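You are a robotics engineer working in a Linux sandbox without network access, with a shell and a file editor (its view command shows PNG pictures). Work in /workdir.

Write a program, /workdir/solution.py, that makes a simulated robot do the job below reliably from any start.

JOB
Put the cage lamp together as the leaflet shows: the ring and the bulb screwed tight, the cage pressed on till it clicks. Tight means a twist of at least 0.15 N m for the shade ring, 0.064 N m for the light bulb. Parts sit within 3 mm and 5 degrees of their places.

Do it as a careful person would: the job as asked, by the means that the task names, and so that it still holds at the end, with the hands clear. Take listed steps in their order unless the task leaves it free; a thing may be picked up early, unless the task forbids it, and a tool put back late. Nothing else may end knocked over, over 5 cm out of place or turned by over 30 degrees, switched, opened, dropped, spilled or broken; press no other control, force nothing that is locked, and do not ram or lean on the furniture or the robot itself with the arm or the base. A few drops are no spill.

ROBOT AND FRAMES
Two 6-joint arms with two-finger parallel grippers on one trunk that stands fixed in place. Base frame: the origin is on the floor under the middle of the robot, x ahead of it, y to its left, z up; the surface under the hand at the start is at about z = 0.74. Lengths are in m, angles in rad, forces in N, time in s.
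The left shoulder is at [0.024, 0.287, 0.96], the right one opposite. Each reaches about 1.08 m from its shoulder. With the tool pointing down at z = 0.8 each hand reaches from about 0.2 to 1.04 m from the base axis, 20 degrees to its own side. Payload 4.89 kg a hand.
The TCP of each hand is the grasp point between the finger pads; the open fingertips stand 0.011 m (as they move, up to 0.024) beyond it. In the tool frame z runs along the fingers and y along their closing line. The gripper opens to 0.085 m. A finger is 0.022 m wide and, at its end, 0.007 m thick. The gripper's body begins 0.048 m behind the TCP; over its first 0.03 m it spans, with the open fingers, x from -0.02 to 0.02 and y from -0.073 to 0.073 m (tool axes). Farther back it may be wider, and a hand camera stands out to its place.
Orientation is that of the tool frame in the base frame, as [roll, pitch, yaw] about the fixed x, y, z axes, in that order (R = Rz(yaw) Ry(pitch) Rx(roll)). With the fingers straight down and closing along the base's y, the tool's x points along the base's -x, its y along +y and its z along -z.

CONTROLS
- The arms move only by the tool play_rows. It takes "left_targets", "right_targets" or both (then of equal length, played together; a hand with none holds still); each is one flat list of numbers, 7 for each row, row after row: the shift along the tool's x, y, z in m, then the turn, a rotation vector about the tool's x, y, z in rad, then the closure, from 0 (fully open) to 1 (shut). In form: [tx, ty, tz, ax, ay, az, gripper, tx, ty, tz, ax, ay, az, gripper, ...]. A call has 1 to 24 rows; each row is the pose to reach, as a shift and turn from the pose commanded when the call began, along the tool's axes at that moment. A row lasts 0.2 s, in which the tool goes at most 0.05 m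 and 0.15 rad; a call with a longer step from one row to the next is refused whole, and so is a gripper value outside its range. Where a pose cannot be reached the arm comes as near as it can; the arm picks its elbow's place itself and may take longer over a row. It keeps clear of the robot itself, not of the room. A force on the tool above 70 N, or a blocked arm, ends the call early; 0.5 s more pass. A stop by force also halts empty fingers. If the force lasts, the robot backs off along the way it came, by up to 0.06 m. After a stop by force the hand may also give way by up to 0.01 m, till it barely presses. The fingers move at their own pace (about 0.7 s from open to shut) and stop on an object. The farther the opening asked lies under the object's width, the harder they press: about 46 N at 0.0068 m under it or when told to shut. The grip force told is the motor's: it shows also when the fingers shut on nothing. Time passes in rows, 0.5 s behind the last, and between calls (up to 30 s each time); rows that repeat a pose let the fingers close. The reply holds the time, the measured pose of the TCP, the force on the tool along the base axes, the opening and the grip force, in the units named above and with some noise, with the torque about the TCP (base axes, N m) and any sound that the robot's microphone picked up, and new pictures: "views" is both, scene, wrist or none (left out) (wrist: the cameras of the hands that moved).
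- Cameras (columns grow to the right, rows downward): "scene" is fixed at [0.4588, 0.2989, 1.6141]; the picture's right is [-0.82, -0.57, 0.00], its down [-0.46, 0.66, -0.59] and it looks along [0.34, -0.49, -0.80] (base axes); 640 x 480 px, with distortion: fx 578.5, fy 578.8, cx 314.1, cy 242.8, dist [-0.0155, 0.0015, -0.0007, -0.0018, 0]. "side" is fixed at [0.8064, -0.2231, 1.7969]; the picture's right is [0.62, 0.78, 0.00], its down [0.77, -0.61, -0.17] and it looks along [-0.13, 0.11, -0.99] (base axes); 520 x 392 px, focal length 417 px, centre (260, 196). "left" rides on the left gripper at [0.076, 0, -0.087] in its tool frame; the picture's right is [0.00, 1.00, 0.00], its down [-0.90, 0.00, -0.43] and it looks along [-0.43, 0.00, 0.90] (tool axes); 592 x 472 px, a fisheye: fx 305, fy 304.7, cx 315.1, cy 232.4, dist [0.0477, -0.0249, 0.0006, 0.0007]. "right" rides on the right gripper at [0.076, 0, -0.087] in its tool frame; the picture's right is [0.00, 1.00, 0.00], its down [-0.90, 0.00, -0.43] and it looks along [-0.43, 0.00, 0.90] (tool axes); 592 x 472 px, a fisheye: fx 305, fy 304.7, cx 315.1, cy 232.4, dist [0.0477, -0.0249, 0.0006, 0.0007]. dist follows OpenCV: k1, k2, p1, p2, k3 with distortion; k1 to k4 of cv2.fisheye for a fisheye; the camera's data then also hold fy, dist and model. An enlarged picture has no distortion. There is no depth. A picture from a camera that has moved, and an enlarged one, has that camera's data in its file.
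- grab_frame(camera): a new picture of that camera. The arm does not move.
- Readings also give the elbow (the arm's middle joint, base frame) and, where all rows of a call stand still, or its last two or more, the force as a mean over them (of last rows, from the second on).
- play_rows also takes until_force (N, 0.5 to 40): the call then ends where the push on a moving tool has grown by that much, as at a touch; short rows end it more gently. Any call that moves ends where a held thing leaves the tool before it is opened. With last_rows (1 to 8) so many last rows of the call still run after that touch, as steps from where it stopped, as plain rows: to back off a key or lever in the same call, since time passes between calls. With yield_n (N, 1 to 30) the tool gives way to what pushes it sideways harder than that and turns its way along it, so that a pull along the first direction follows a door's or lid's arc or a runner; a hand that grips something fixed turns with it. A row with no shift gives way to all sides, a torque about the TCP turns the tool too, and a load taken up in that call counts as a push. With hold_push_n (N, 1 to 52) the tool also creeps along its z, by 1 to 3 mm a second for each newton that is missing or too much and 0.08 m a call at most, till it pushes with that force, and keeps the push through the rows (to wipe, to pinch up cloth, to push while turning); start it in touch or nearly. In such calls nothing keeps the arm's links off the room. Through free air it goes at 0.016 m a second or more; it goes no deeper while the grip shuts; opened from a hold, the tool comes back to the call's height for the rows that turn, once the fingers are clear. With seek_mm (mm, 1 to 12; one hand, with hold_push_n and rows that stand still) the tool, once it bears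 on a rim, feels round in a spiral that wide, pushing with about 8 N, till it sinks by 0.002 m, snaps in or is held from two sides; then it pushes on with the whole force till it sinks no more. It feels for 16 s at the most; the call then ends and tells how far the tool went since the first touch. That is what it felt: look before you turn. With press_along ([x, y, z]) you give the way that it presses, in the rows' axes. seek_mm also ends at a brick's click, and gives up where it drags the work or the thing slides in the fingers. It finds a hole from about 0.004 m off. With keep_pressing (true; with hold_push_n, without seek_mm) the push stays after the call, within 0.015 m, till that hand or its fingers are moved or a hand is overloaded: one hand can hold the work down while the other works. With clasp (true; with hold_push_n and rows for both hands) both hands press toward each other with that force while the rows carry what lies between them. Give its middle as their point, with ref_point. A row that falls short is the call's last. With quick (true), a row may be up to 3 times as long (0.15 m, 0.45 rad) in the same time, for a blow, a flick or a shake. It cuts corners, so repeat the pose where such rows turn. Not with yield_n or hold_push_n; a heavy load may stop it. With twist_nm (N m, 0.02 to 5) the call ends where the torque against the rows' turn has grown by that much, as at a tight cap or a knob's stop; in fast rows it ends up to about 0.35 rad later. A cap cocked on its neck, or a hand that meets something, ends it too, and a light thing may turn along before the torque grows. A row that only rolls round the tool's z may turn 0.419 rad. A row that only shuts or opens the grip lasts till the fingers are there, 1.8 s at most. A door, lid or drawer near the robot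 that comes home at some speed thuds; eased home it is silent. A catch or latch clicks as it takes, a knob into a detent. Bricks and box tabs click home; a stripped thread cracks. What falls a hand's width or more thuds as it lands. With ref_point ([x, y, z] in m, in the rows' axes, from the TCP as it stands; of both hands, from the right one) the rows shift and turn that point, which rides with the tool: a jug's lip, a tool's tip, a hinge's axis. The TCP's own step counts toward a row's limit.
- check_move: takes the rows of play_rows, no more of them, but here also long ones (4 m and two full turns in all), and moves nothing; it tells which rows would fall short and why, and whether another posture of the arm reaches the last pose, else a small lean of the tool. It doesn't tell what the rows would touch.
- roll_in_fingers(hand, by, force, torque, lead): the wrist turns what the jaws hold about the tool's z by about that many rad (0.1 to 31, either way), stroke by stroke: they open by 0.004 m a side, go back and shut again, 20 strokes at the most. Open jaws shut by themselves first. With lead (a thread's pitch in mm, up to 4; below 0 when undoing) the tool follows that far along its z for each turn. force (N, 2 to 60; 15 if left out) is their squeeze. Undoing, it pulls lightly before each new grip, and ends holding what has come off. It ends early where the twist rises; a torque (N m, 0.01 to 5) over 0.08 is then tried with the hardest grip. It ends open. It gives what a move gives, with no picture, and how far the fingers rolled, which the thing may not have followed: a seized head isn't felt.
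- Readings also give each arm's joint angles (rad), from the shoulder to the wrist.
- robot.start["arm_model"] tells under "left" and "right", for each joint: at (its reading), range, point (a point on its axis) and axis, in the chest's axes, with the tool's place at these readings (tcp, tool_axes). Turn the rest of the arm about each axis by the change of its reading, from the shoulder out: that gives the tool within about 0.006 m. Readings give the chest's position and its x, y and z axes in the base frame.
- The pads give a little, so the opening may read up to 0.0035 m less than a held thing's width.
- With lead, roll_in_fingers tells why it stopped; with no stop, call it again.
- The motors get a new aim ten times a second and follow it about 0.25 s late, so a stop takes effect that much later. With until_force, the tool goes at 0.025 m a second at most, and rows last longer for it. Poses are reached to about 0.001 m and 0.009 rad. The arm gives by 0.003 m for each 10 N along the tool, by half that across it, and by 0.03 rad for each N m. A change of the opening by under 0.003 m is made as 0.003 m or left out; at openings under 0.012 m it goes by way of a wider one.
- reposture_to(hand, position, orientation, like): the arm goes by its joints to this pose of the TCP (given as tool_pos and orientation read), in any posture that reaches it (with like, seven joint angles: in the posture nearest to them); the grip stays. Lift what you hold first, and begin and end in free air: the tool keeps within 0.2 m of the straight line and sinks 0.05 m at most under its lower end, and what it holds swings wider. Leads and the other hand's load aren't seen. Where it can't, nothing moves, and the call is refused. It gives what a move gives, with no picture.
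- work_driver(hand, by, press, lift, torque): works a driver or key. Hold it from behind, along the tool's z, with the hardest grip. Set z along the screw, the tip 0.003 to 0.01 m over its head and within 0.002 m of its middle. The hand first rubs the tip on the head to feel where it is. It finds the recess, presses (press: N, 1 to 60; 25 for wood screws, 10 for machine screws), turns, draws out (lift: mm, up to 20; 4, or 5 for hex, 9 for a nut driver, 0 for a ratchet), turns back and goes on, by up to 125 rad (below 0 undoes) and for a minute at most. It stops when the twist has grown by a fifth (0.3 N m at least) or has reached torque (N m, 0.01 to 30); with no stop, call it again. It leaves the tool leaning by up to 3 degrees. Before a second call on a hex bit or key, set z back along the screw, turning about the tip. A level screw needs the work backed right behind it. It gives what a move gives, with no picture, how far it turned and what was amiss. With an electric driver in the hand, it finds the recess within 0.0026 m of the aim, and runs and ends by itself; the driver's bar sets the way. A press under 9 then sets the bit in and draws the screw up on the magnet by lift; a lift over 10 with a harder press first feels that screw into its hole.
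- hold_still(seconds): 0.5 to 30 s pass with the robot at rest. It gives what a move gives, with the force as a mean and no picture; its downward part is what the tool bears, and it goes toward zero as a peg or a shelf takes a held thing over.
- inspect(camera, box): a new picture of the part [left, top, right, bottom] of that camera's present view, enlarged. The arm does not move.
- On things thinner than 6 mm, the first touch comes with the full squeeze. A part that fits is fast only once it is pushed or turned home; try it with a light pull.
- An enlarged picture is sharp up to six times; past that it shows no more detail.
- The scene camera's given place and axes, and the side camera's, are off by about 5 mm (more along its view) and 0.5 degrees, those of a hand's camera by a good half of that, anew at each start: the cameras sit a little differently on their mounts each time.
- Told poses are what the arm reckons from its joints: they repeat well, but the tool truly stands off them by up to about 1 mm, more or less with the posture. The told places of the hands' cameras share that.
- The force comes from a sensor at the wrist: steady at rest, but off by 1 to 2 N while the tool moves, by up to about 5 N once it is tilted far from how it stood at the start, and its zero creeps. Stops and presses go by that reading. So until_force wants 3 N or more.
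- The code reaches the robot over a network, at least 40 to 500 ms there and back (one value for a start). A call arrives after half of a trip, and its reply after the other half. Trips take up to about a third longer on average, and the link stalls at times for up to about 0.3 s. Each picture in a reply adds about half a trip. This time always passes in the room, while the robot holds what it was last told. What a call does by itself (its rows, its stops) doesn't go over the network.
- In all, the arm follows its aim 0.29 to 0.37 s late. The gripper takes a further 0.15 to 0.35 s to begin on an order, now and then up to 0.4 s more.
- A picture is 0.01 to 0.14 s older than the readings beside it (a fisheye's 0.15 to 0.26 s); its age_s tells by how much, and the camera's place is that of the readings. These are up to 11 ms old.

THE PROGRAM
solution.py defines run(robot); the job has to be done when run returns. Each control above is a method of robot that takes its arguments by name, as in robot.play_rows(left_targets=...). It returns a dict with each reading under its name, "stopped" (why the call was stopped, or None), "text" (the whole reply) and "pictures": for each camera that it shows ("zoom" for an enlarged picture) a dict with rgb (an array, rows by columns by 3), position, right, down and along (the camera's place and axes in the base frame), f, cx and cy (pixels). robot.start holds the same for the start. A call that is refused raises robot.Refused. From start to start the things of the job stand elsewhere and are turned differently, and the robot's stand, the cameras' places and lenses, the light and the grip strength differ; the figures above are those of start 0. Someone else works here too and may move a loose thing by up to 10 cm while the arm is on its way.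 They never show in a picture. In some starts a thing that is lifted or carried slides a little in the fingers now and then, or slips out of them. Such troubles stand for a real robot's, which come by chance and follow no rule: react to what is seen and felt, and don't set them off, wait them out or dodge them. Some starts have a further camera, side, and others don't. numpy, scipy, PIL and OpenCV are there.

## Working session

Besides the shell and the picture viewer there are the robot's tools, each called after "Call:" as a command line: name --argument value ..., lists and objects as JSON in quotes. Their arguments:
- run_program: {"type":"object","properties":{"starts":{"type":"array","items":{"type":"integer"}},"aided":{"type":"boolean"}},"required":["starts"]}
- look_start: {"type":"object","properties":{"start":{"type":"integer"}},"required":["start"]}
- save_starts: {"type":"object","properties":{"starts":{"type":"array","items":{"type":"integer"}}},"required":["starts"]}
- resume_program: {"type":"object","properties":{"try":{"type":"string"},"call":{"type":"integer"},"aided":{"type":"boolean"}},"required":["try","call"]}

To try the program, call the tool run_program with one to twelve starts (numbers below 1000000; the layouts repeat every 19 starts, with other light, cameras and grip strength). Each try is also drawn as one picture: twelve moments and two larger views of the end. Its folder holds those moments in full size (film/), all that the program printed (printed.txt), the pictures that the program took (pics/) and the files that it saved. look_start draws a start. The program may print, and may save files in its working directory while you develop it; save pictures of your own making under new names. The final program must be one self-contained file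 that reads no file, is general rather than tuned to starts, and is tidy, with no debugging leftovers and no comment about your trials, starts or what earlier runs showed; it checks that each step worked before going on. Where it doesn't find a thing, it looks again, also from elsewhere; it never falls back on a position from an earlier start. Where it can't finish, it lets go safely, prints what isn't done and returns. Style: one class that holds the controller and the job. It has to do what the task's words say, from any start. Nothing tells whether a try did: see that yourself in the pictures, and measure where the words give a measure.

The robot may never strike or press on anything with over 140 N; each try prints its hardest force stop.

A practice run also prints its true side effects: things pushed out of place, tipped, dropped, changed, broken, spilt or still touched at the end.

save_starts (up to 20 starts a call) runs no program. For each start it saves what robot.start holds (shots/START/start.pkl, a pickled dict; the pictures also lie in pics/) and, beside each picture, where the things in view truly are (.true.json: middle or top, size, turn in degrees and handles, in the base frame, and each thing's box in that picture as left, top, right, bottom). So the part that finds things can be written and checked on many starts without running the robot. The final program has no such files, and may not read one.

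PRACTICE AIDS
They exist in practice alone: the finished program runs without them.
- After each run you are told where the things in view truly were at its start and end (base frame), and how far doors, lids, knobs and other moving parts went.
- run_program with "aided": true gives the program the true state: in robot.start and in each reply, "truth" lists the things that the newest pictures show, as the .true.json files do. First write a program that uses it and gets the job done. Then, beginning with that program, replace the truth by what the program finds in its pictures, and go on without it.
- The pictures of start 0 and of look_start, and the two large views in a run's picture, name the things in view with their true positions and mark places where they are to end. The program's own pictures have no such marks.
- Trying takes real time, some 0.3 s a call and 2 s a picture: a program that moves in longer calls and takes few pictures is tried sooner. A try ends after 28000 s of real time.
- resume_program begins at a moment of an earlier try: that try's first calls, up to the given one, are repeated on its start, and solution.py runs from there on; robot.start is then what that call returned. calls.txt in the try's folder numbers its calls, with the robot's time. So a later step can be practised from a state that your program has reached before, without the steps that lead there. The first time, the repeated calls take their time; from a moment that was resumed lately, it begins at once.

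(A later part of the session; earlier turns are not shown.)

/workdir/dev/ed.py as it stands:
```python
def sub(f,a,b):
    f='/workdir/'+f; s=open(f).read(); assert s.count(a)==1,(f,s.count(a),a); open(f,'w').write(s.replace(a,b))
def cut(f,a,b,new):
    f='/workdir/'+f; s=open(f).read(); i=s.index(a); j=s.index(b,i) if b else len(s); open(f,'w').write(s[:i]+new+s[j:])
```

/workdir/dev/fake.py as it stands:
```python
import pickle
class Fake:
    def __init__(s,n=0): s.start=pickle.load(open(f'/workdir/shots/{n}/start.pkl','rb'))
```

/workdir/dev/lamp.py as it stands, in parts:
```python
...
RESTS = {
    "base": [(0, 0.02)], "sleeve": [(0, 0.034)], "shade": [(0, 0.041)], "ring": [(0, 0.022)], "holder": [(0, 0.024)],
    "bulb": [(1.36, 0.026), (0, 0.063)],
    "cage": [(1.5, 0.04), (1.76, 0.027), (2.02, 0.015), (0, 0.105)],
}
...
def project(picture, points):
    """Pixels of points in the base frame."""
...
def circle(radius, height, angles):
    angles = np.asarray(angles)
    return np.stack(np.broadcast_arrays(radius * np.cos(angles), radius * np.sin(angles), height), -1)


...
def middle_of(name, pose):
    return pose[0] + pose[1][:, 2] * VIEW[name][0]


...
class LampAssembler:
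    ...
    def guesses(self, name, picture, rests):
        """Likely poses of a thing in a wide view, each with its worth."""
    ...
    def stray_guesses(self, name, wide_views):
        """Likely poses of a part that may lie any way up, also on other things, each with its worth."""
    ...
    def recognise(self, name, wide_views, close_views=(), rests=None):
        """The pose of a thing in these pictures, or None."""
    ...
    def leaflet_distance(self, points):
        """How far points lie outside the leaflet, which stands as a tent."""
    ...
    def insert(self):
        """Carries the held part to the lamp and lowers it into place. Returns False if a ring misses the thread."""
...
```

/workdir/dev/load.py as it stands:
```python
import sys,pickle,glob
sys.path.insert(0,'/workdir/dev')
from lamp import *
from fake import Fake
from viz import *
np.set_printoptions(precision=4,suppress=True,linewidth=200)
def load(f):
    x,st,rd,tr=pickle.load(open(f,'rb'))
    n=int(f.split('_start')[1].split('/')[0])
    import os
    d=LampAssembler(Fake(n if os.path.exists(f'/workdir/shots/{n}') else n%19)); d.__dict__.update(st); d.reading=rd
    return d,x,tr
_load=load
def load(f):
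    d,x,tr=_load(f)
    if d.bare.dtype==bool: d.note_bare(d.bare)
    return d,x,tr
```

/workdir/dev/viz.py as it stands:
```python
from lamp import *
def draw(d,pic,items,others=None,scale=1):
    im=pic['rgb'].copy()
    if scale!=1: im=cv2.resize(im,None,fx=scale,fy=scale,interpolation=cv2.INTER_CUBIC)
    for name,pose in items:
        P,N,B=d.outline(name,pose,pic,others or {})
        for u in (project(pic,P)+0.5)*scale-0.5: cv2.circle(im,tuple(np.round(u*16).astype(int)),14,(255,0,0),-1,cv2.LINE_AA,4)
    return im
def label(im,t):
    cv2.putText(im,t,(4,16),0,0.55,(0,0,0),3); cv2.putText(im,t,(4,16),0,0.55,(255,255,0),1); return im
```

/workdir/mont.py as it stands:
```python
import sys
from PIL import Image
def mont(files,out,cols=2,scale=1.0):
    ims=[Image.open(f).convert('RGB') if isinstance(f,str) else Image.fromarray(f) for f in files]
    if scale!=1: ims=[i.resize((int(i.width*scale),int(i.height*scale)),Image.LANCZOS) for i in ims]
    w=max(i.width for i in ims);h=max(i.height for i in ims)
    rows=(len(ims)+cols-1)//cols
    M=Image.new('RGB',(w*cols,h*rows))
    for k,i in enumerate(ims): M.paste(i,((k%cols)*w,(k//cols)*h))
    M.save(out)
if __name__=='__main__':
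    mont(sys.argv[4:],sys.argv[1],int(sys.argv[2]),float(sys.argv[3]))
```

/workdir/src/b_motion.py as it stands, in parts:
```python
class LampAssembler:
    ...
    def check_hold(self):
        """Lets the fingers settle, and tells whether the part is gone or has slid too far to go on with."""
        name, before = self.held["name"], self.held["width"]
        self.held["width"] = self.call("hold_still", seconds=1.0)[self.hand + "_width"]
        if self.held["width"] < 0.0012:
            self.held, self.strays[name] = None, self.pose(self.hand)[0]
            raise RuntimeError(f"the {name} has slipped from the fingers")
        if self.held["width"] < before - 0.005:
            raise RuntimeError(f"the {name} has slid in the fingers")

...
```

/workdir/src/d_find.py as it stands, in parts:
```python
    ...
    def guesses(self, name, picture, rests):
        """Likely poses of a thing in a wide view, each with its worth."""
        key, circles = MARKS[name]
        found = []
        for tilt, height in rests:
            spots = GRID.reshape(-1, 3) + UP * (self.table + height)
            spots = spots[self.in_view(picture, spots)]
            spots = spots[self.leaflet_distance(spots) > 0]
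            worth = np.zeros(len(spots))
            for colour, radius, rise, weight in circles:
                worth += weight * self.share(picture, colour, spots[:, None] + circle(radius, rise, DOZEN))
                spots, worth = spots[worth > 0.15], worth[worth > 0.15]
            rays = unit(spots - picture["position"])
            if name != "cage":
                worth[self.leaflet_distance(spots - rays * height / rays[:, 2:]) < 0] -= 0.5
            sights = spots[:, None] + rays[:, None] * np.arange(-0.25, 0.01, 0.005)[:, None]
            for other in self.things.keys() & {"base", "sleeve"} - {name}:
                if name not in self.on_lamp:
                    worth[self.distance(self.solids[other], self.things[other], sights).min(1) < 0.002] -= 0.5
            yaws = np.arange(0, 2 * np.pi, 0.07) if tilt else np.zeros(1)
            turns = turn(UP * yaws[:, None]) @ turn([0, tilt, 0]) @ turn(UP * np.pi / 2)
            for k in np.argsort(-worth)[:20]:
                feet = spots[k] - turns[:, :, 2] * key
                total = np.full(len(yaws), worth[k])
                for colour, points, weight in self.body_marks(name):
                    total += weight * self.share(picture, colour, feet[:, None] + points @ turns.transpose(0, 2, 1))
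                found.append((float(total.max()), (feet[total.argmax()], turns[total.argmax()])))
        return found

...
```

```bash
cd /workdir && cp dev/solution_v1.py solution.py; for d in $(ls -d runs/* | tail -6); do echo == $d; grep -A4 SLIDE $d/trace.txt | grep -E "SLIDE|refit|!! (check_hold|pick)" | cut -c1-110 | head -24; done
```

```text
== runs/030_start13
  51.4 #27    SLIDE base 0.032 0.0
  54.6 #29     !! check_hold the base has slipped from the fingers
  54.6 #29    !! pick the base has slipped from the fingers
 199.2 #110    SLIDE sleeve 0.011 0.0484
 201.2 #112     refit sleeve 0.76 d [-0.3 -0.4 -9.2] 0.2 err [ 0.2 -0.3 -0.9] tilt 0.3/0
 208.8 #117     refit sleeve 0.73 d [ 0.2 -0.1 -0.2] 0.1 err [-0.1 -0.7 -1.3] tilt 0.3/0
 252.2 #144    SLIDE shade 0.006 0.0016
 254.2 #146     refit shade 0.70 d [ 1.6 -2.6 -8.1] 2.7 err [-0.1 -1.  -2. ] tilt 2.7/2
 384.2 #218     SLIDE ring 0.004 0.0533
 386.1 #220      refit ring 0.50 d [-0.5  0.2 -3. ] 0.2 err [-2.4  0.3 -1.4] tilt 0.9/0
 395.2 #225      refit ring 0.53 d [ 0.6 -0.3 -0.4] 0.3 err [-1.4 -0.  -0.9] tilt 0.2/1
 592.5 #320     SLIDE bulb 0.021 0.0416
 596.1 #323      refit bulb 0.60 d [  8.3  -2.3 -18.7] 0.5 err [-0.4 -0.  -0.7] tilt 70.3/71
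== runs/030_start16
  53.2 #27    SLIDE base 0.032 0.0
  56.4 #29     !! check_hold the base has slipped from the fingers
  56.4 #29    !! pick the base has slipped from the fingers
 215.9 #116    SLIDE sleeve 0.010 0.0488
 217.9 #118     refit sleeve 0.76 d [-0.5 -0.2 -9.3] 0.1 err [0.5 0.3 0. ] tilt 0.4/0
 225.8 #123     refit sleeve 0.73 d [ 0.1 -0.   0. ] 0.0 err [0.3 0.6 0. ] tilt 0.1/0
 271.4 #150    SLIDE shade 0.006 0.0015
 273.4 #152     refit shade 0.70 d [-3.2 -1.4 -8.3] 2.2 err [-0.2  0.4 -0.4] tilt 2.2/2
 286.5 #159     refit shade 0.59 d [ 0.8  1.1 -1.1] 0.5 err [ 1.   0.7 -1.4] tilt 0.5/0
 339.6 #189     SLIDE ring 0.005 0.0535
 341.6 #191      refit ring 0.51 d [ 0.5 -0.7 -4.8] 0.6 err [-0.6 -1.  -0.1] tilt 9.7/9
 351.0 #196      refit ring 0.57 d [-0.5  0.2 -0.7] 0.3 err [-0.  -0.9 -0.8] tilt 0.7/1
 539.3 #283     SLIDE bulb 0.011 0.046
 541.3 #285      refit bulb 0.65 d [ 2.7 -6.1 -9.2] 1.7 err [ 0.2 -0.7 -1.5] tilt 78.0/78
 555.2 #292      refit bulb 0.61 d [-1.3  0.4  0.3] 2.1 err [ 0.2  0.3 -1. ] tilt 2.0/2
 756.8 #394     SLIDE cage 0.034 0.0345
 760.5 #396      !! check_hold the cage has slid in the fingers
 760.5 #396     !! pick the cage has slid in the fingers
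 856.0 #438     SLIDE cage 0.037 0.0345
 859.6 #440      !! check_hold the cage has slid in the fingers
 859.6 #440     !! pick the cage has slid in the fingers
== runs/030_start3071
  53.8 #27    SLIDE base 0.032 0.0
  57.1 #29     !! check_hold the base has slipped from the fingers
  57.1 #29    !! pick the base has slipped from the fingers
 215.5 #111    SLIDE sleeve 0.014 0.0488
 217.5 #113     refit sleeve 0.74 d [  0.2   0.3 -12.3] 0.3 err [ 1.6  0.2 -0.3] tilt 0.6/0
 226.9 #118     refit sleeve 0.73 d [-0.3  0.4 -0.6] 0.1 err [ 1.5  0.4 -1. ] tilt 0.3/1
 273.3 #145    SLIDE shade 0.007 0.0036
 275.4 #147     refit shade 0.69 d [-0.2 -1.5 -8.1] 1.6 err [ 0.6 -0.6 -0.9] tilt 1.7/1
 289.1 #154     refit shade 0.66 d [ 1.5  1.  -1.3] 0.1 err [ 1.8  0.3 -2.3] tilt 0.3/0
 351.1 #187     SLIDE ring 0.007 0.0532
 353.2 #189      refit ring 0.51 d [ 0.1  0.1 -6.4] 0.2 err [-1.6 -0.8  0.3] tilt 1.0/0
 361.6 #194      refit ring 0.54 d [ 0.2  0.4 -0.2] 0.4 err [-0.9 -0.3 -0.3] tilt 0.6/1
 566.5 #284     SLIDE bulb 0.022 0.0408
 570.2 #286      !! check_hold the bulb has slid in the fingers
 570.2 #286     !! pick the bulb has slid in the fingers
 963.3 #457     SLIDE cage 0.043 0.0228
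 967.1 #459      !! check_hold the cage has slid in the fingers
 967.1 #459     !! pick the cage has slid in the fingers
1052.8 #494     SLIDE cage 0.021 0.0588
1056.6 #496      !! check_hold the cage has slid in the fingers
1056.6 #496     !! pick the cage has slid in the fingers
== runs/030_start5
  61.2 #27    SLIDE base 0.034 0.0
  65.1 #29     !! check_hold the base has slipped from the fingers
  65.1 #29    !! pick the base has slipped from the fingers
 244.1 #111    SLIDE sleeve 0.012 0.0488
 246.6 #113     refit sleeve 0.76 d [ -0.6  -0.6 -10.9] 0.1 err [-0.2 -0.8  0.4] tilt 0.4/0
 256.9 #118     refit sleeve 0.74 d [ 0.1 -0.4 -0.2] 0.1 err [-0.3 -0.9 -0.6] tilt 0.1/0
 314.2 #148    SLIDE shade 0.005 0.0028
 316.4 #150     refit shade 0.73 d [-3.  -2.  -5.4] 0.9 err [-0.2 -0.9  0. ] tilt 0.9/1
 331.4 #157     refit shade 0.67 d [-0.6 -1.7 -1.2] 0.3 err [-1.4 -1.8 -0.3] tilt 0.2/0
 397.1 #190     SLIDE ring 0.002 0.0531
 399.4 #192      refit ring 0.50 d [ 0.2  0.3 -2.8] 0.3 err [-0.1  1.3 -1.9] tilt 1.5/0
 409.5 #197      refit ring 0.53 d [ 0.2 -0.   0.3] 0.3 err [-0.1  2.2 -2. ] tilt 0.4/1
 637.1 #290     SLIDE bulb 0.014 0.0449
 639.4 #292      refit bulb 0.62 d [ -1.6   1.7 -14. ] 2.2 err [ 1.4  2.8 -2.3] tilt 78.3/78
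 952.8 #422     SLIDE cage 0.042 0.0037
 957.0 #424      !! check_hold the cage has slid in the fingers
 957.0 #424     !! pick the cage has slid in the fingers
1045.0 #460     SLIDE cage 0.025 0.0573
1049.3 #462      !! check_hold the cage has slid in the fingers
1049.3 #462     !! pick the cage has slid in the fingers
== runs/030_start64
  54.4 #27    SLIDE base 0.035 0.0
  57.8 #29     !! check_hold the base has slipped from the fingers
  57.8 #29    !! pick the base has slipped from the fingers
 260.4 #131    SLIDE sleeve 0.012 0.0487
 262.5 #133     refit sleeve 0.74 d [ -0.2   1.  -11. ] 0.2 err [-0.5  1.1  0. ] tilt 0.4/0
 272.4 #138     refit sleeve 0.75 d [ 0.1 -0.2 -0.5] 0.1 err [ 0.4  0.8 -1.1] tilt 0.3/0
 322.2 #168    SLIDE shade 0.004 0.0036
 324.3 #170     refit shade 0.72 d [-1.1 -0.2 -5.3] 1.0 err [ 0.1  1.1 -0.9] tilt 1.1/1
 338.3 #177     refit shade 0.66 d [-0.9  0.4 -1.8] 0.1 err [ 0.3 -0.3 -2.3] tilt 0.3/0
 401.4 #207     SLIDE ring 0.006 0.054
 403.4 #209      refit ring 0.46 d [ 0.6  1.1 -6. ] 1.5 err [ 0.5  0.5 -0.9] tilt 6.2/9
 412.7 #214      refit ring 0.53 d [ 0.1  0.2 -0.1] 0.1 err [-0.   0.3 -0.8] tilt 0.3/3
 621.6 #303     SLIDE bulb 0.011 0.0456
 623.7 #305      refit bulb 0.63 d [-6.8 -2.2 -8.8] 2.3 err [ 1.2 -1.1 -1.1] tilt 69.8/71
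 636.4 #312      refit bulb 0.54 d [-0.8 -0.5 -1. ] 0.7 err [ 1.3 -0.6 -0.7] tilt 0.6/1
 851.2 #412     SLIDE cage 0.036 0.0059
 854.7 #414      !! check_hold the cage has slipped from the fingers
 854.7 #414     !! pick the cage has slipped from the fingers
 934.4 #446     SLIDE cage 0.031 0.0577
 938.2 #448      !! check_hold the cage has slid in the fingers
 938.2 #448     !! pick the cage has slid in the fingers
== runs/030_start9
  52.8 #27    SLIDE base 0.032 0.0
  55.9 #29     !! check_hold the base has slipped from the fingers
  55.9 #29    !! pick the base has slipped from the fingers
 207.3 #111    SLIDE sleeve 0.008 0.0488
 209.4 #113     refit sleeve 0.76 d [-0.1  0.2 -7.5] 0.1 err [-1.5  0.5 -0.3] tilt 0.5/0
 217.7 #118     refit sleeve 0.73 d [ 0.3  0.3 -0.4] 0.1 err [-1.8  0.1 -0.6] tilt 0.1/1
 261.8 #145    SLIDE shade 0.003 0.0015
 263.8 #147     refit shade 0.71 d [ 1.6 -1.4 -5.1] 1.8 err [-2.3 -0.  -1.1] tilt 1.8/2
 276.7 #154     refit shade 0.66 d [-0.7 -1.4 -0.8] 0.2 err [-1.1  0.4 -1.4] tilt 0.3/0
 334.3 #187     SLIDE ring 0.004 0.0536
 336.3 #189      refit ring 0.50 d [ 0.   0.9 -3.2] 0.3 err [ 0.5  0.2 -0.9] tilt 1.6/0
 345.3 #194      refit ring 0.54 d [ 0.3  0.1 -0.2] 0.6 err [ 0.9  0.2 -0.7] tilt 0.7/2
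 541.7 #286     SLIDE bulb 0.022 0.042
 544.6 #288      !! check_hold the bulb has slipped from the fingers
 544.6 #288     !! pick the bulb has slipped from the fingers
 887.4 #450     SLIDE cage 0.031 0.034
 891.0 #452      !! check_hold the cage has slid in the fingers
 891.0 #452     !! pick the cage has slid in the fingers
 973.8 #487     SLIDE cage 0.039 0.034
 977.4 #489      !! check_hold the cage has slid in the fingers
 977.4 #489     !! pick the cage has slid in the fingers
```

```bash
cd /workdir && sed -n '/SLIDE bulb/,$p' runs/030_start13/trace.txt | grep -v "recognise \(holder\|sleeve\|shade\|ring\|cage\)" | cut -c1-170 | head -48; ls runs/030_start13/*.pkl | tail -12 | xargs -n1 basename | tr '\n' ' '
```

```text
 592.5 #320     SLIDE bulb 0.021 0.0416
 594.5 #321     check_hold
 596.1 #323      refit bulb 0.60 d [  8.3  -2.3 -18.7] 0.5 err [-0.4 -0.  -0.7] tilt 70.3/71
 596.1 #323    insert
 596.1 #323     carry_low
 602.6 #326       stop: ['stopped in row 10 (right hand): the held thing left the tool; the commanded pose is now the measured one'] [0.7586, -0.1474, 0.9277] [0.0, -0.3,
 602.6 #326     check_hold
 604.2 #327      !! check_hold the bulb has slipped from the fingers
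 604.2 #327     !! insert the bulb has slipped from the fingers
 604.2 #327    !! put_on the bulb has slipped from the fingers
 604.2 #327   !! screw the bulb has slipped from the fingers
 604.2 #327  free_hand
 607.7 #329  survey
 618.1 #335    recognise bulb 0.47 (array([1.11 , 0.009, 0.752]), 'err [134.8 152.8   0.5] tilt 77.5/78')
 630.5 #337  screw bulb
 630.5 #337   put_on bulb
 630.5 #337    locate bulb
 637.0 #341     !! locate a thing lies out of reach
 637.0 #341    !! put_on a thing lies out of reach
 637.0 #341   !! screw a thing lies out of reach
 637.0 #341  free_hand
 640.3 #343  survey
 649.1 #349    recognise bulb 0.48 (array([1.14 , 0.103, 0.765]), 'err [143.9 182.6   3.8] tilt 92.3/78')
 661.3 #351  screw bulb
 661.3 #351   put_on bulb
 661.3 #351    locate bulb
 674.5 #360      recognise bulb 0.05 None
 674.5 #360      recognise bulb 0.52 (array([ 0.938, -0.154,  0.726]), 'err [-12.8 -16.1 -15. ] tilt 61.9/78')
 674.5 #360     !! locate the bulb isn't in sight
 674.5 #360    !! put_on the bulb isn't in sight
 674.5 #360   !! screw the bulb isn't in sight
 674.5 #360  free_hand
 685.2 #362  survey
 693.8 #368    recognise bulb 0.47 (array([1.09 , 0.006, 0.765]), 'err [129.2 152.1   4.7] tilt 91.2/78')
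 706.9 #370  screw bulb
 706.9 #370   put_on bulb
 706.9 #370    locate bulb
 712.9 #374     !! locate a thing lies out of reach
 712.9 #374    !! put_on a thing lies out of reach
 712.9 #374   !! screw a thing lies out of reach
 712.9 #374  free_hand
 716.3 #376  survey
 725.1 #382    recognise bulb 0.45 (array([1.041, 0.053, 0.766]), 'err [114.7 166.4   5.3] tilt 91.3/78')
 736.6 #384  screw bulb
 736.6 #384   put_on bulb
 736.6 #384    locate bulb
 746.9 #391      recognise bulb 0.09 None
 746.9 #391      recognise bulb 0.41 (array([ 0.947, -0.161,  0.725]), 'err [ -9.5 -20.3 -17. ] tilt 63.6/78')
0560_rec_bulb.pkl 0618_rec_bulb.pkl 0649_rec_bulb.pkl 0674_rec_bulb.pkl 0674_rec_bulb_fail.pkl 0693_rec_bulb.pkl 0725_rec_bulb.pkl 0746_rec_bulb.pkl 0746_rec_bulb_fail.pkl 0765_rec_bulb.pkl 0789_rec_bulb_fail.pkl 0804_rec_bulb.pkl 
```

View /workdir/runs/030_start13/film.png

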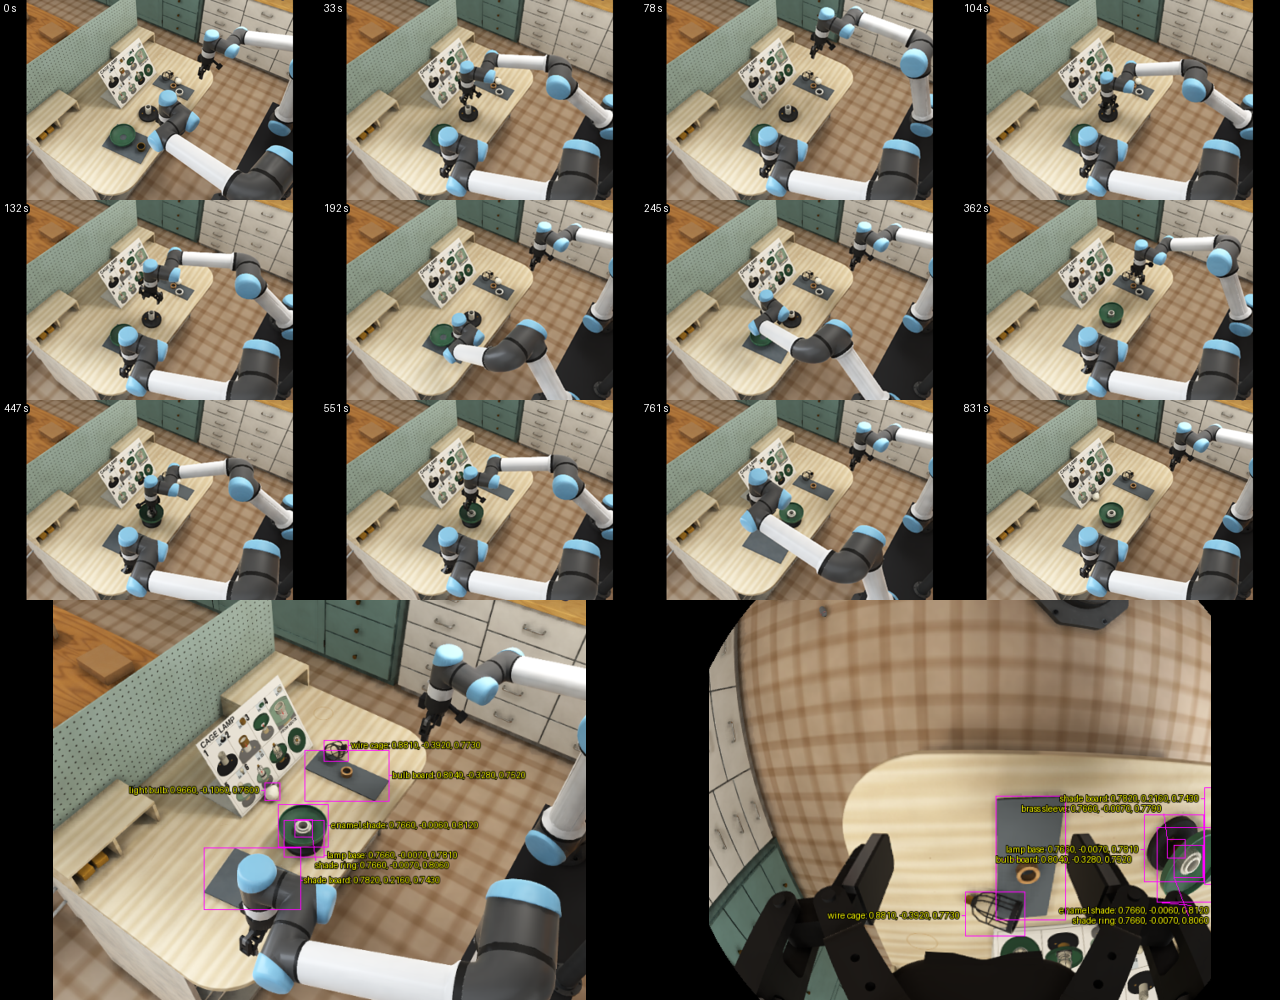

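```bash
cd /workdir && python - <<'EOF'
import sys,glob; sys.path.insert(0,'/workdir/dev'); sys.path.insert(0,'/workdir')
from load import *
from mont import mont
ims=[]
for f in ['0618_rec_bulb','0649_rec_bulb']:
    d,(name,a,k),tr=load(f'runs/030_start13/{f}.pkl')
    print(d.leaflet,tr['light bulb'],d.strays)
    p=d.recognise(name,*a,**k); print(p[0],p[1][:,2],d.leaflet_distance(middle_of(name,p)))
    for v in a[0]:
        g=d.guesses(name,v,RESTS[name]); g.sort(key=lambda x:-x[0]); print([(round(w,2),q[0].round(2)) for w,q in g[:3]])
        im=draw(d,v,[(name,p)])
        foot,rot,half=d.leaflet
        for u in project(v,foot+np.array([(0.37*r,s,r) for r in np.linspace(0,0.27,10) for s in np.linspace(-half,half,15)])@rot.T): cv2.circle(im,tuple(int(x) for x in u),1,(0,0,255),-1)
        ims.append(im)
    print([(round(w,2),q[0].round(2)) for w,q,_ in d.stray_guesses(name,a[0])[:3]])
mont(ims,'v/a.png',2,1.0)
EOF
```

```text
(array([ 0.986, -0.172,  0.74 ]), array([[ 1.  ,  0.01,  0.  ],
       [-0.01,  1.  ,  0.  ],
       [ 0.  ,  0.  ,  1.  ]]), np.float64(0.2159999999999998)) {'name': 'light bulb', 'centre': [0.966, -0.106, 0.76], 'size': [0.046, 0.046, 0.08], 'yaw': 16.0, 'tilt': 78, 'foot_top_z': [0.721, 0.798]} {'base': array([ 0.8078, -0.0278,  0.8164]), 'sleeve': array([0.6926, 0.2024, 0.7706]), 'shade': array([0.8133, 0.1033, 0.7938]), 'ring': array([ 0.7357, -0.303 ,  0.7701]), 'bulb': array([ 0.7586, -0.1473,  0.9277])}
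[1.1096 0.0087 0.7519] [-0.2193  0.9514  0.2161] 0.005774750709723914
[(1.08, array([ 1.06, -0.45,  0.75])), (1.05, array([ 1.1 , -0.44,  0.75])), (1.05, array([ 1.1 , -0.44,  0.75]))]
[(1.31, array([1.14, 0.11, 0.75])), (1.3, array([1.1 , 0.01, 0.75])), (1.24, array([1.04, 0.06, 0.75]))]
[]
(array([ 0.986, -0.172,  0.74 ]), array([[ 1.  ,  0.01,  0.  ],
       [-0.01,  1.  ,  0.  ],
       [ 0.  ,  0.  ,  1.  ]]), np.float64(0.2159999999999998)) {'name': 'light bulb', 'centre': [0.966, -0.106, 0.76], 'size': [0.046, 0.046, 0.08], 'yaw': 16.0, 'tilt': 78, 'foot_top_z': [0.721, 0.798]} {'base': array([ 0.8078, -0.0278,  0.8164]), 'sleeve': array([0.6926, 0.2024, 0.7706]), 'shade': array([0.8133, 0.1033, 0.7938]), 'ring': array([ 0.7357, -0.303 ,  0.7701]), 'bulb': array([ 0.7586, -0.1473,  0.9277])}
[1.1398 0.1032 0.7653] [-0.7468 -0.6638 -0.0395] 0.03247237519579668
[(1.06, array([ 1.1 , -0.45,  0.75])), (1.06, array([ 1.07, -0.46,  0.75])), (1.06, array([ 1.1 , -0.44,  0.75]))]
[(1.36, array([1.1 , 0.  , 0.75])), (1.33, array([1.08, 0.01, 0.75])), (1.32, array([1.09, 0.  , 0.75]))]
[]
```

View /workdir/v/a.png

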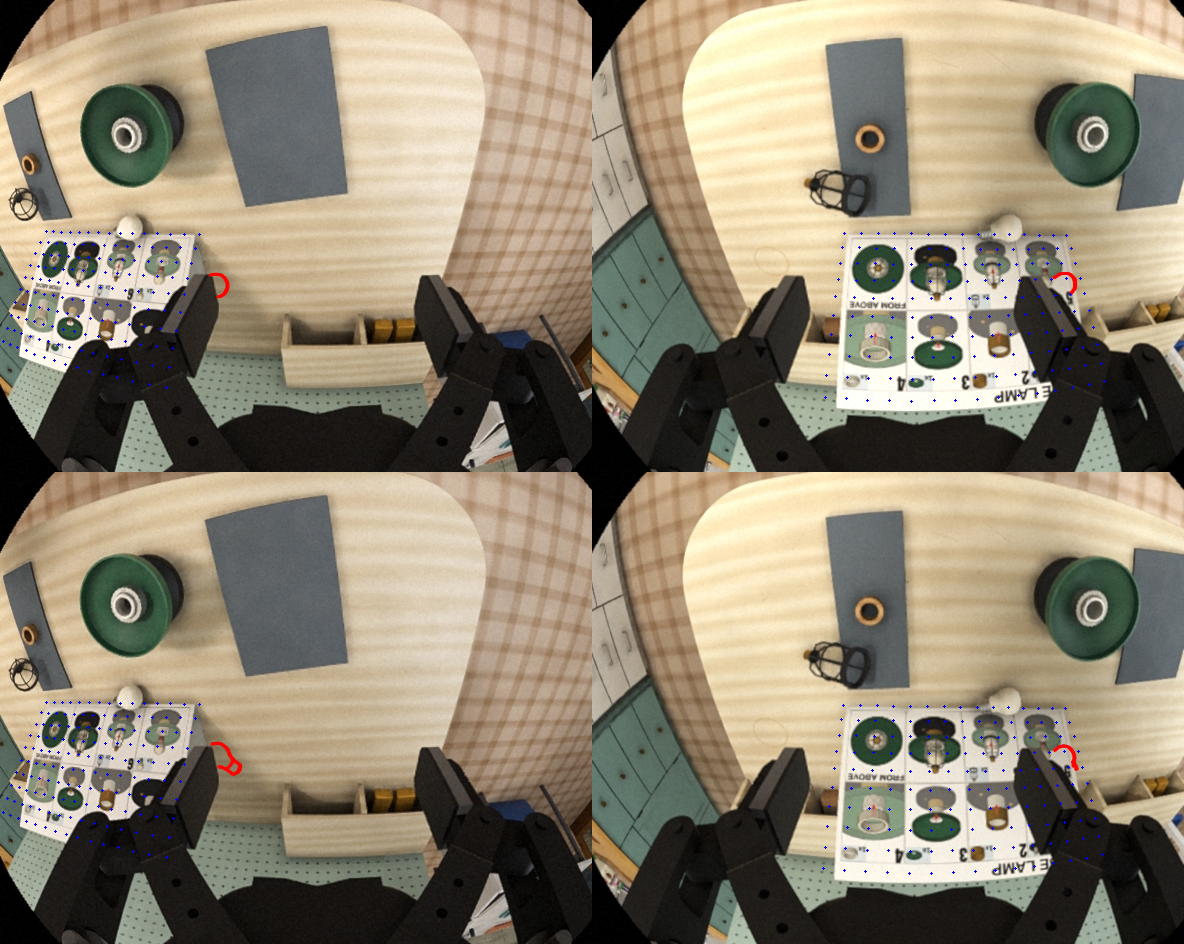

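```bash
cd /workdir && cat > /tmp/e.py <<'EOF'
from ed import *
D='src/d_find.py'
sub(D,"""            for other in self.things.keys() & {"base", "sleeve"} - {name}:
""","""            worth[self.leaflet_distance(sights[:, :-2]).min(1) < 0] -= 2
            for other in self.things.keys() & {"base", "sleeve"} - {name}:
""")
sub('src/b_motion.py',"< before - 0.005:","< before - 0.003:")
EOF
PYTHONPATH=dev python /tmp/e.py && ./build.sh && cat > /tmp/g.py <<'EOF'
import sys,glob; sys.path.insert(0,'/workdir/dev')
from load import *
TN={'base':('lamp base',0.041),'sleeve':('brass sleeve',0.015),'shade':('enamel shade',0.018),'ring':('shade ring',0.009),'bulb':('light bulb',0.04),'cage':('wire cage',0.0545)}
def one(f):
    d,(name,a,k),tr=load(f)
    if name not in TN or TN[name][0] not in tr: return None
    p=d.recognise(name,*a,**k)
    return f[5:],None if p is None else round(1000*float(np.linalg.norm(p[0]+p[1][:,2]*TN[name][1]-tr[TN[name][0]]['centre'])))
if __name__=='__main__':
    from multiprocessing import Pool
    fs=sorted(glob.glob('runs/030_*/*rec_*.pkl'))
    r=[x for x in Pool(4).map(one,fs) if x]
    print(len(r),'cases; within 8 mm:',sum(1 for f,e in r if e is not None and e<8))
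    for f,e in r:
        if e is None or e>=8: print(f,e)
EOF
OMP_NUM_THREADS=1 OPENBLAS_NUM_THREADS=1 timeout 560 python /tmp/g.py
```

```text
69 cases; within 8 mm: 58
030_start13/0674_rec_bulb.pkl 25
030_start13/0674_rec_bulb_fail.pkl None
030_start13/0746_rec_bulb.pkl 28
030_start13/0746_rec_bulb_fail.pkl None
030_start13/0789_rec_bulb_fail.pkl None
030_start16/0025_rec_cage_fail.pkl None
030_start16/0069_rec_cage_fail.pkl None
030_start16/0095_rec_cage_fail.pkl None
030_start16/0782_rec_cage_fail.pkl None
030_start16/0880_rec_cage.pkl 34
030_start3071/0596_rec_bulb.pkl 38
```

```bash
cd /workdir && grep -E "^ *(25|69|95|782|880)\.[0-9] .*recognise cage" runs/030_start16/trace.txt | cut -c1-150; grep -E "^ *596\.[0-9] .*recognise bulb" runs/030_start3071/trace.txt | cut -c1-150; cp dev/lamp.py solution.py; cp solution.py dev/solution_v2.py
```

```text
  25.3 #12     recognise cage 0.00 None
  69.1 #37    recognise cage 0.29 None
  95.3 #49     recognise cage 0.00 None
 782.1 #408    recognise cage 0.31 None
 880.7 #452    recognise cage 0.40 (array([ 0.95 , -0.413,  0.753]), 'err [-17.7  12.9  25.7] tilt 33.8/116')
 596.8 #299    recognise bulb 0.64 (array([ 0.879, -0.287,  0.737]), 'err [ 27.1 -25.   -9.4] tilt 66.9/85')
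```

Call:
run_program --starts '[1900,1901,1902,1903,1904,1905,1906,1907,1908,1909,1910,1911]'

```text
start 1900: the program ran to its end; ended at 772 s after 422 calls; force stops 0; side effects: none; picture: runs/031_start1900/film.png
truly, at the start (base frame, m): lamp base middle [0.81, -0.183, 0.781], turned -177.0 degrees; brass sleeve middle [0.723, 0.114, 0.761], turned -86.0 degrees; enamel shade middle [0.858, 0.123, 0.764], turned -86.0 degrees; shade ring middle [0.686, -0.418, 0.755], turned -16.0 degrees; light bulb middle [0.81, -0.414, 0.765], turned 4.0 degrees; wire cage middle [0.875, -0.432, 0.776], turned -152.0 degrees; bulb board middle [0.786, -0.38, 0.752], turned -85.0 degrees; shade board middle [0.813, 0.12, 0.743], turned -86.0 degrees
truly, at the end (base frame, m): lamp base middle [0.714, -0.067, 0.781], turned -177.0 degrees; brass sleeve middle [0.713, -0.067, 0.779], turned -86.0 degrees; enamel shade middle [0.714, -0.067, 0.812], turned 169.0 degrees; shade ring middle [0.714, -0.067, 0.806], turned -24.0 degrees; light bulb middle [0.714, -0.067, 0.838], turned -164.0 degrees; wire cage middle [0.714, -0.067, 0.852], turned 120.0 degrees; bulb board middle [0.786, -0.38, 0.752], turned -85.0 degrees
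Trouble: the ring is no longer where it was.
The lamp is put together.

start 1901: the program ran to its end; ended at 748 s after 374 calls; force stops 0; side effects: none; picture: runs/031_start1901/film.png
truly, at the start (base frame, m): lamp base middle [0.78, -0.041, 0.781], turned 42.0 degrees; brass sleeve middle [0.709, 0.251, 0.761], turned -86.0 degrees; enamel shade middle [0.837, 0.274, 0.764], turned -178.0 degrees; shade ring middle [0.727, -0.309, 0.755], turned -55.0 degrees; light bulb middle [0.799, -0.288, 0.786], turned 6.0 degrees; wire cage middle [0.883, -0.257, 0.776], turned -79.0 degrees; bulb board middle [0.799, -0.288, 0.752], turned -84.0 degrees; shade board middle [0.799, 0.257, 0.743], turned -86.0 degrees
truly, at the end (base frame, m): lamp base middle [0.754, -0.02, 0.781], turned 42.0 degrees; brass sleeve middle [0.754, -0.02, 0.779], turned -86.0 degrees; enamel shade middle [0.754, -0.02, 0.812], turned 77.0 degrees; shade ring middle [0.754, -0.02, 0.806], turned -64.0 degrees; light bulb middle [0.754, -0.02, 0.838], turned 36.0 degrees; wire cage middle [0.754, -0.02, 0.852], turned 105.0 degrees; bulb board middle [0.799, -0.288, 0.752], turned -84.0 degrees; shade board middle [0.799, 0.257, 0.743], turned -86.0 degrees
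The lamp is put together.

start 1902: the program ran to its end; ended at 785 s after 368 calls; force stops 0; side effects: none; picture: runs/031_start1902/film.png
truly, at the start (base frame, m): lamp base middle [0.841, 0.118, 0.781], turned 7.0 degrees; brass sleeve middle [0.735, 0.3, 0.761], turned -90.0 degrees; enamel shade middle [0.905, 0.333, 0.764], turned 61.0 degrees; shade ring middle [0.724, -0.215, 0.755], turned -18.0 degrees; light bulb middle [0.711, -0.356, 0.76], turned -177.0 degrees; wire cage middle [0.953, -0.226, 0.778], turned -161.0 degrees; shade board middle [0.825, 0.3, 0.743], turned -90.0 degrees; bulb board middle [0.82, -0.221, 0.752], turned -76.0 degrees
truly, at the end (base frame, m): lamp base middle [0.731, 0.048, 0.781], turned 8.0 degrees; brass sleeve middle [0.73, 0.047, 0.779], turned -90.0 degrees; enamel shade middle [0.731, 0.047, 0.812], turned -33.0 degrees; shade ring middle [0.731, 0.048, 0.806], turned -22.0 degrees; light bulb middle [0.731, 0.048, 0.838], turned -100.0 degrees; wire cage middle [0.731, 0.048, 0.852], turned 135.0 degrees; shade board middle [0.825, 0.3, 0.743], turned -90.0 degrees; bulb board middle [0.82, -0.221, 0.752], turned -76.0 degrees
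The lamp is put together.

start 1903: the program ran to its end; ended at 1079 s after 493 calls; force stops 0; side effects: none; picture: runs/031_start1903/film.png
truly, at the start (base frame, m): lamp base middle [0.847, 0.067, 0.781], turned -43.0 degrees; brass sleeve middle [0.782, 0.338, 0.761], turned 29.0 degrees; enamel shade middle [0.923, 0.321, 0.764], turned -175.0 degrees; shade ring middle [0.716, -0.238, 0.753], turned -134.0 degrees; light bulb middle [0.83, -0.17, 0.786], turned 0.0 degrees; wire cage middle [0.925, -0.207, 0.776], turned 54.0 degrees; bulb board middle [0.83, -0.17, 0.752], turned -90.0 degrees
truly, at the end (base frame, m): lamp base middle [0.753, 0.018, 0.781], turned -44.0 degrees; brass sleeve middle [0.753, 0.018, 0.779], turned 31.0 degrees; enamel shade middle [0.754, 0.018, 0.812], turned 85.0 degrees; shade ring middle [0.753, 0.018, 0.806], turned -108.0 degrees; light bulb middle [0.753, 0.018, 0.838], turned 30.0 degrees; wire cage middle [0.753, 0.018, 0.852], turned 120.0 degrees; shade board middle [0.861, 0.359, 0.743], turned -98.0 degrees
Trouble: the sleeve is no longer where it was.
Trouble: the cage has slid in the fingers.
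Trouble: the cage has slid in the fingers.
The lamp is put together.

start 1904: the program ran to its end; ended at 698 s after 382 calls; force stops 0; side effects: none; picture: runs/031_start1904/film.png
truly, at the start (base frame, m): lamp base middle [0.777, -0.03, 0.781], turned -17.0 degrees; brass sleeve middle [0.697, 0.274, 0.761], turned -101.0 degrees; enamel shade middle [0.83, 0.25, 0.764], turned -101.0 degrees; shade ring middle [0.668, -0.328, 0.755], turned 97.0 degrees; light bulb middle [0.7, -0.241, 0.766], turned 80.0 degrees; wire cage middle [0.901, -0.328, 0.774], turned 161.0 degrees; bulb board middle [0.78, -0.27, 0.752], turned -90.0 degrees; shade board middle [0.786, 0.258, 0.743], turned -101.0 degrees
truly, at the end (base frame, m): lamp base middle [0.752, -0.017, 0.781], turned -17.0 degrees; brass sleeve middle [0.752, -0.017, 0.779], turned -101.0 degrees; enamel shade middle [0.753, -0.017, 0.812], turned 153.0 degrees; shade ring middle [0.752, -0.017, 0.806], turned 103.0 degrees; light bulb middle [0.752, -0.017, 0.838], turned -159.0 degrees; wire cage middle [0.752, -0.017, 0.852], turned 138.0 degrees; bulb board middle [0.78, -0.27, 0.752], turned -90.0 degrees; shade board middle [0.786, 0.258, 0.743], turned -101.0 degrees
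The lamp is put together.

start 1905: the program ran to its end; ended at 887 s after 420 calls; force stops 0; side effects: none; picture: runs/031_start1905/film.png
truly, at the start (base frame, m): lamp base middle [0.868, 0.038, 0.781], turned 33.0 degrees; brass sleeve middle [0.772, 0.305, 0.761], turned -6.0 degrees; enamel shade middle [0.901, 0.286, 0.764], turned -175.0 degrees; shade ring middle [0.704, -0.254, 0.755], turned -121.0 degrees; light bulb middle [0.845, -0.253, 0.765], turned 135.0 degrees; wire cage middle [0.982, -0.187, 0.774], turned 127.0 degrees; shade board middle [0.814, 0.298, 0.743], turned -88.0 degrees
truly, at the end (base frame, m): lamp base middle [0.764, 0.0, 0.781], turned 32.0 degrees; brass sleeve middle [0.764, -0.001, 0.779], turned -7.0 degrees; enamel shade middle [0.764, 0.0, 0.812], turned 82.0 degrees; shade ring middle [0.764, 0.0, 0.806], turned -129.0 degrees; light bulb middle [0.764, 0.0, 0.838], turned -165.0 degrees; wire cage middle [0.764, 0.0, 0.852], turned 120.0 degrees; shade board middle [0.814, 0.298, 0.743], turned -88.0 degrees; bulb board middle [0.83, -0.22, 0.752], turned -90.0 degrees
The lamp is put together.

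start 1906: the program ran to its end; ended at 1098 s after 484 calls; force stops 0; side effects: none; picture: runs/031_start1906/film.png
truly, at the start (base frame, m): lamp base middle [0.869, -0.153, 0.781], turned 148.0 degrees; brass sleeve middle [0.744, 0.117, 0.761], turned -83.0 degrees; enamel shade middle [0.9, 0.123, 0.764], turned 66.0 degrees; shade ring middle [0.778, -0.427, 0.754], turned 143.0 degrees; light bulb middle [0.875, -0.4, 0.766], turned 60.0 degrees; wire cage middle [0.978, -0.401, 0.778], turned 165.0 degrees; shade board middle [0.833, 0.128, 0.743], turned -83.0 degrees
truly, at the end (base frame, m): lamp base middle [0.729, -0.055, 0.781], turned 147.0 degrees; brass sleeve middle [0.73, -0.055, 0.779], turned -84.0 degrees; enamel shade middle [0.73, -0.056, 0.812], turned 115.0 degrees; shade ring middle [0.729, -0.055, 0.806], turned 149.0 degrees; light bulb middle [0.729, -0.055, 0.838], turned -137.0 degrees; wire cage middle [1.081, -0.378, 0.77], turned 13.0 degrees; bulb board middle [0.845, -0.37, 0.752], turned -87.0 degrees
Trouble: the shade has slipped from the fingers.
Trouble: no grip reaches the cage.
Trouble: no grip reaches the cage.
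Trouble: no grip reaches the cage.
Trouble: the cage isn't in sight.
Trouble: no grip reaches the cage.
Trouble: no grip reaches the cage.
Trouble: no grip reaches the cage.
Not done: pressing on the cage.

start 1907: the program ran to its end; ended at 790 s after 392 calls; force stops 0; side effects: none; picture: runs/031_start1907/film.png
truly, at the start (base frame, m): lamp base middle [0.844, 0.092, 0.781], turned 69.0 degrees; brass sleeve middle [0.748, 0.34, 0.761], turned -88.0 degrees; enamel shade middle [0.883, 0.345, 0.764], turned -88.0 degrees; shade ring middle [0.835, -0.236, 0.753], turned 2.0 degrees; light bulb middle [0.693, -0.197, 0.763], turned -166.0 degrees; wire cage middle [0.956, -0.16, 0.776], turned -174.0 degrees; shade board middle [0.838, 0.344, 0.743], turned -88.0 degrees; bulb board middle [0.832, -0.165, 0.752], turned -97.0 degrees
truly, at the end (base frame, m): lamp base middle [0.747, 0.023, 0.781], turned 71.0 degrees; brass sleeve middle [0.746, 0.023, 0.779], turned -85.0 degrees; enamel shade middle [0.747, 0.023, 0.812], turned 168.0 degrees; shade ring middle [0.747, 0.023, 0.806], turned 11.0 degrees; light bulb middle [0.747, 0.023, 0.838], turned -150.0 degrees; wire cage middle [0.747, 0.023, 0.852], turned 119.0 degrees; shade board middle [0.838, 0.344, 0.743], turned -88.0 degrees
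The lamp is put together.

start 1908: the program ran to its end; ended at 907 s after 430 calls; force stops 0; side effects: none; picture: runs/031_start1908/film.png
truly, at the start (base frame, m): lamp base middle [0.809, -0.097, 0.781], turned -67.0 degrees; brass sleeve middle [0.705, 0.186, 0.761], turned -83.0 degrees; enamel shade middle [0.851, 0.179, 0.764], turned -177.0 degrees; shade ring middle [0.654, -0.385, 0.754], turned -153.0 degrees; light bulb middle [0.8, -0.341, 0.786], turned 10.0 degrees; wire cage middle [0.902, -0.317, 0.776], turned -25.0 degrees; bulb board middle [0.8, -0.341, 0.752], turned -80.0 degrees; shade board middle [0.794, 0.197, 0.743], turned -83.0 degrees
truly, at the end (base frame, m): lamp base middle [0.738, -0.039, 0.781], turned -67.0 degrees; brass sleeve middle [0.738, -0.039, 0.779], turned -84.0 degrees; enamel shade middle [0.739, -0.039, 0.812], turned -125.0 degrees; shade ring middle [0.738, -0.039, 0.806], turned -164.0 degrees; light bulb middle [0.738, -0.039, 0.838], turned 25.0 degrees; wire cage middle [0.738, -0.039, 0.852], turned 124.0 degrees; bulb board middle [0.8, -0.341, 0.752], turned -80.0 degrees; shade board middle [0.794, 0.196, 0.743], turned -83.0 degrees
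Trouble: the shade has slipped from the fingers.
The lamp is put together.

start 1909: the program ran to its end; ended at 822 s after 430 calls; force stops 0; side effects: none; picture: runs/031_start1909/film.png
truly, at the start (base frame, m): lamp base middle [0.862, 0.079, 0.781], turned 30.0 degrees; brass sleeve middle [0.735, 0.3, 0.761], turned -90.0 degrees; enamel shade middle [0.893, 0.297, 0.764], turned 126.0 degrees; shade ring middle [0.727, -0.268, 0.755], turned -61.0 degrees; light bulb middle [0.845, -0.348, 0.76], turned -79.0 degrees; wire cage middle [0.936, -0.175, 0.776], turned -154.0 degrees; bulb board middle [0.83, -0.22, 0.752], turned -90.0 degrees; shade board middle [0.825, 0.3, 0.743], turned -90.0 degrees
truly, at the end (base frame, m): lamp base middle [0.76, 0.014, 0.781], turned 30.0 degrees; brass sleeve middle [0.76, 0.014, 0.779], turned -91.0 degrees; enamel shade middle [0.761, 0.014, 0.812], turned 17.0 degrees; shade ring middle [0.76, 0.014, 0.806], turned -69.0 degrees; light bulb middle [0.76, 0.014, 0.838], turned -55.0 degrees; wire cage middle [0.76, 0.014, 0.852], turned 120.0 degrees; shade board middle [0.825, 0.3, 0.743], turned -90.0 degrees; bulb board middle [0.83, -0.22, 0.752], turned -90.0 degrees
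The lamp is put together.

start 1910: the program ran to its end; ended at 733 s after 370 calls; force stops 0; side effects: none; picture: runs/031_start1910/film.png
truly, at the start (base frame, m): lamp base middle [0.777, 0.061, 0.781], turned 78.0 degrees; brass sleeve middle [0.691, 0.278, 0.761], turned -63.0 degrees; enamel shade middle [0.818, 0.269, 0.764], turned -101.0 degrees; shade ring middle [0.667, -0.269, 0.755], turned -64.0 degrees; light bulb middle [0.853, -0.28, 0.761], turned 4.0 degrees; wire cage middle [0.896, -0.179, 0.776], turned -145.0 degrees; shade board middle [0.774, 0.278, 0.743], turned -101.0 degrees; bulb board middle [0.78, -0.22, 0.752], turned -90.0 degrees
truly, at the end (base frame, m): lamp base middle [0.739, 0.038, 0.781], turned 76.0 degrees; brass sleeve middle [0.738, 0.038, 0.779], turned -66.0 degrees; enamel shade middle [0.739, 0.038, 0.812], turned 150.0 degrees; shade ring middle [0.739, 0.038, 0.806], turned -76.0 degrees; light bulb middle [0.739, 0.038, 0.838], turned -166.0 degrees; wire cage middle [0.739, 0.038, 0.852], turned 120.0 degrees; shade board middle [0.774, 0.278, 0.743], turned -101.0 degrees; bulb board middle [0.78, -0.22, 0.752], turned -90.0 degrees
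The lamp is put together.

start 1911: the program ran to its end; ended at 713 s after 366 calls; force stops 0; side effects: none; picture: runs/031_start1911/film.png
truly, at the start (base frame, m): lamp base middle [0.791, -0.039, 0.781], turned -147.0 degrees; brass sleeve middle [0.705, 0.24, 0.761], turned -82.0 degrees; enamel shade middle [0.839, 0.23, 0.764], turned -70.0 degrees; shade ring middle [0.7, -0.258, 0.755], turned -54.0 degrees; light bulb middle [0.797, -0.258, 0.786], turned -26.0 degrees; wire cage middle [0.858, -0.331, 0.776], turned -103.0 degrees; shade board middle [0.794, 0.253, 0.743], turned -82.0 degrees
truly, at the end (base frame, m): lamp base middle [0.755, -0.017, 0.781], turned -147.0 degrees; brass sleeve middle [0.755, -0.016, 0.779], turned -82.0 degrees; enamel shade middle [0.755, -0.016, 0.812], turned -176.0 degrees; shade ring middle [0.755, -0.017, 0.806], turned -64.0 degrees; light bulb middle [0.755, -0.017, 0.838], turned -26.0 degrees; wire cage middle [0.755, -0.017, 0.852], turned 132.0 degrees; bulb board middle [0.797, -0.258, 0.752], turned -116.0 degrees; shade board middle [0.794, 0.253, 0.743], turned -82.0 degrees
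The lamp is put together.
```

```bash
cd /workdir && python - <<'EOF'
import glob,os,json
from mont import mont
fs=sorted(glob.glob('runs/031_start1906/pics/*.png'))
print(' '.join(os.path.basename(f)[:-4].replace('_zoom','z').replace('_right','R').replace('_left','L') for f in fs))
EOF
```

```text
000L 000R 000_scene 000_side 003L 008R 015R 016z 021z 024z 033z 043z 045z 048z 051z 053z 056z 058z 064z 066z 069z 071z 074z 076z 079z 082L 083z 088z 091z 099z 105z 106z 115z 118L 119z 124z 126z 140L 143R 149L 150z 153L 154z 158z 160z 168z 176z 177z 179z 180z 183z 184z 190z 195R 196z 198R 199z 204z 206z 214z 219z 220z 227z 230z 231z 291z 294R 295z 297R 298z 304z 306z 313z 320z 321z 323z 324z 330z 334z 335z 401z 404R 405z 407R 408z 411R 412z 414R 415z 421L 424R 429R 430z 432R 433z 439L 442R 447R 448z 450R 451z 454R 455z 457R 458z 464L 467R 472R 473z 475R 476z 482L 485R 490R 491z 493R 494z 499L 502R 508R 509z 511R 512z 515R 516z 518R 519z 524L 527R 533R 534z 536R 537z
```

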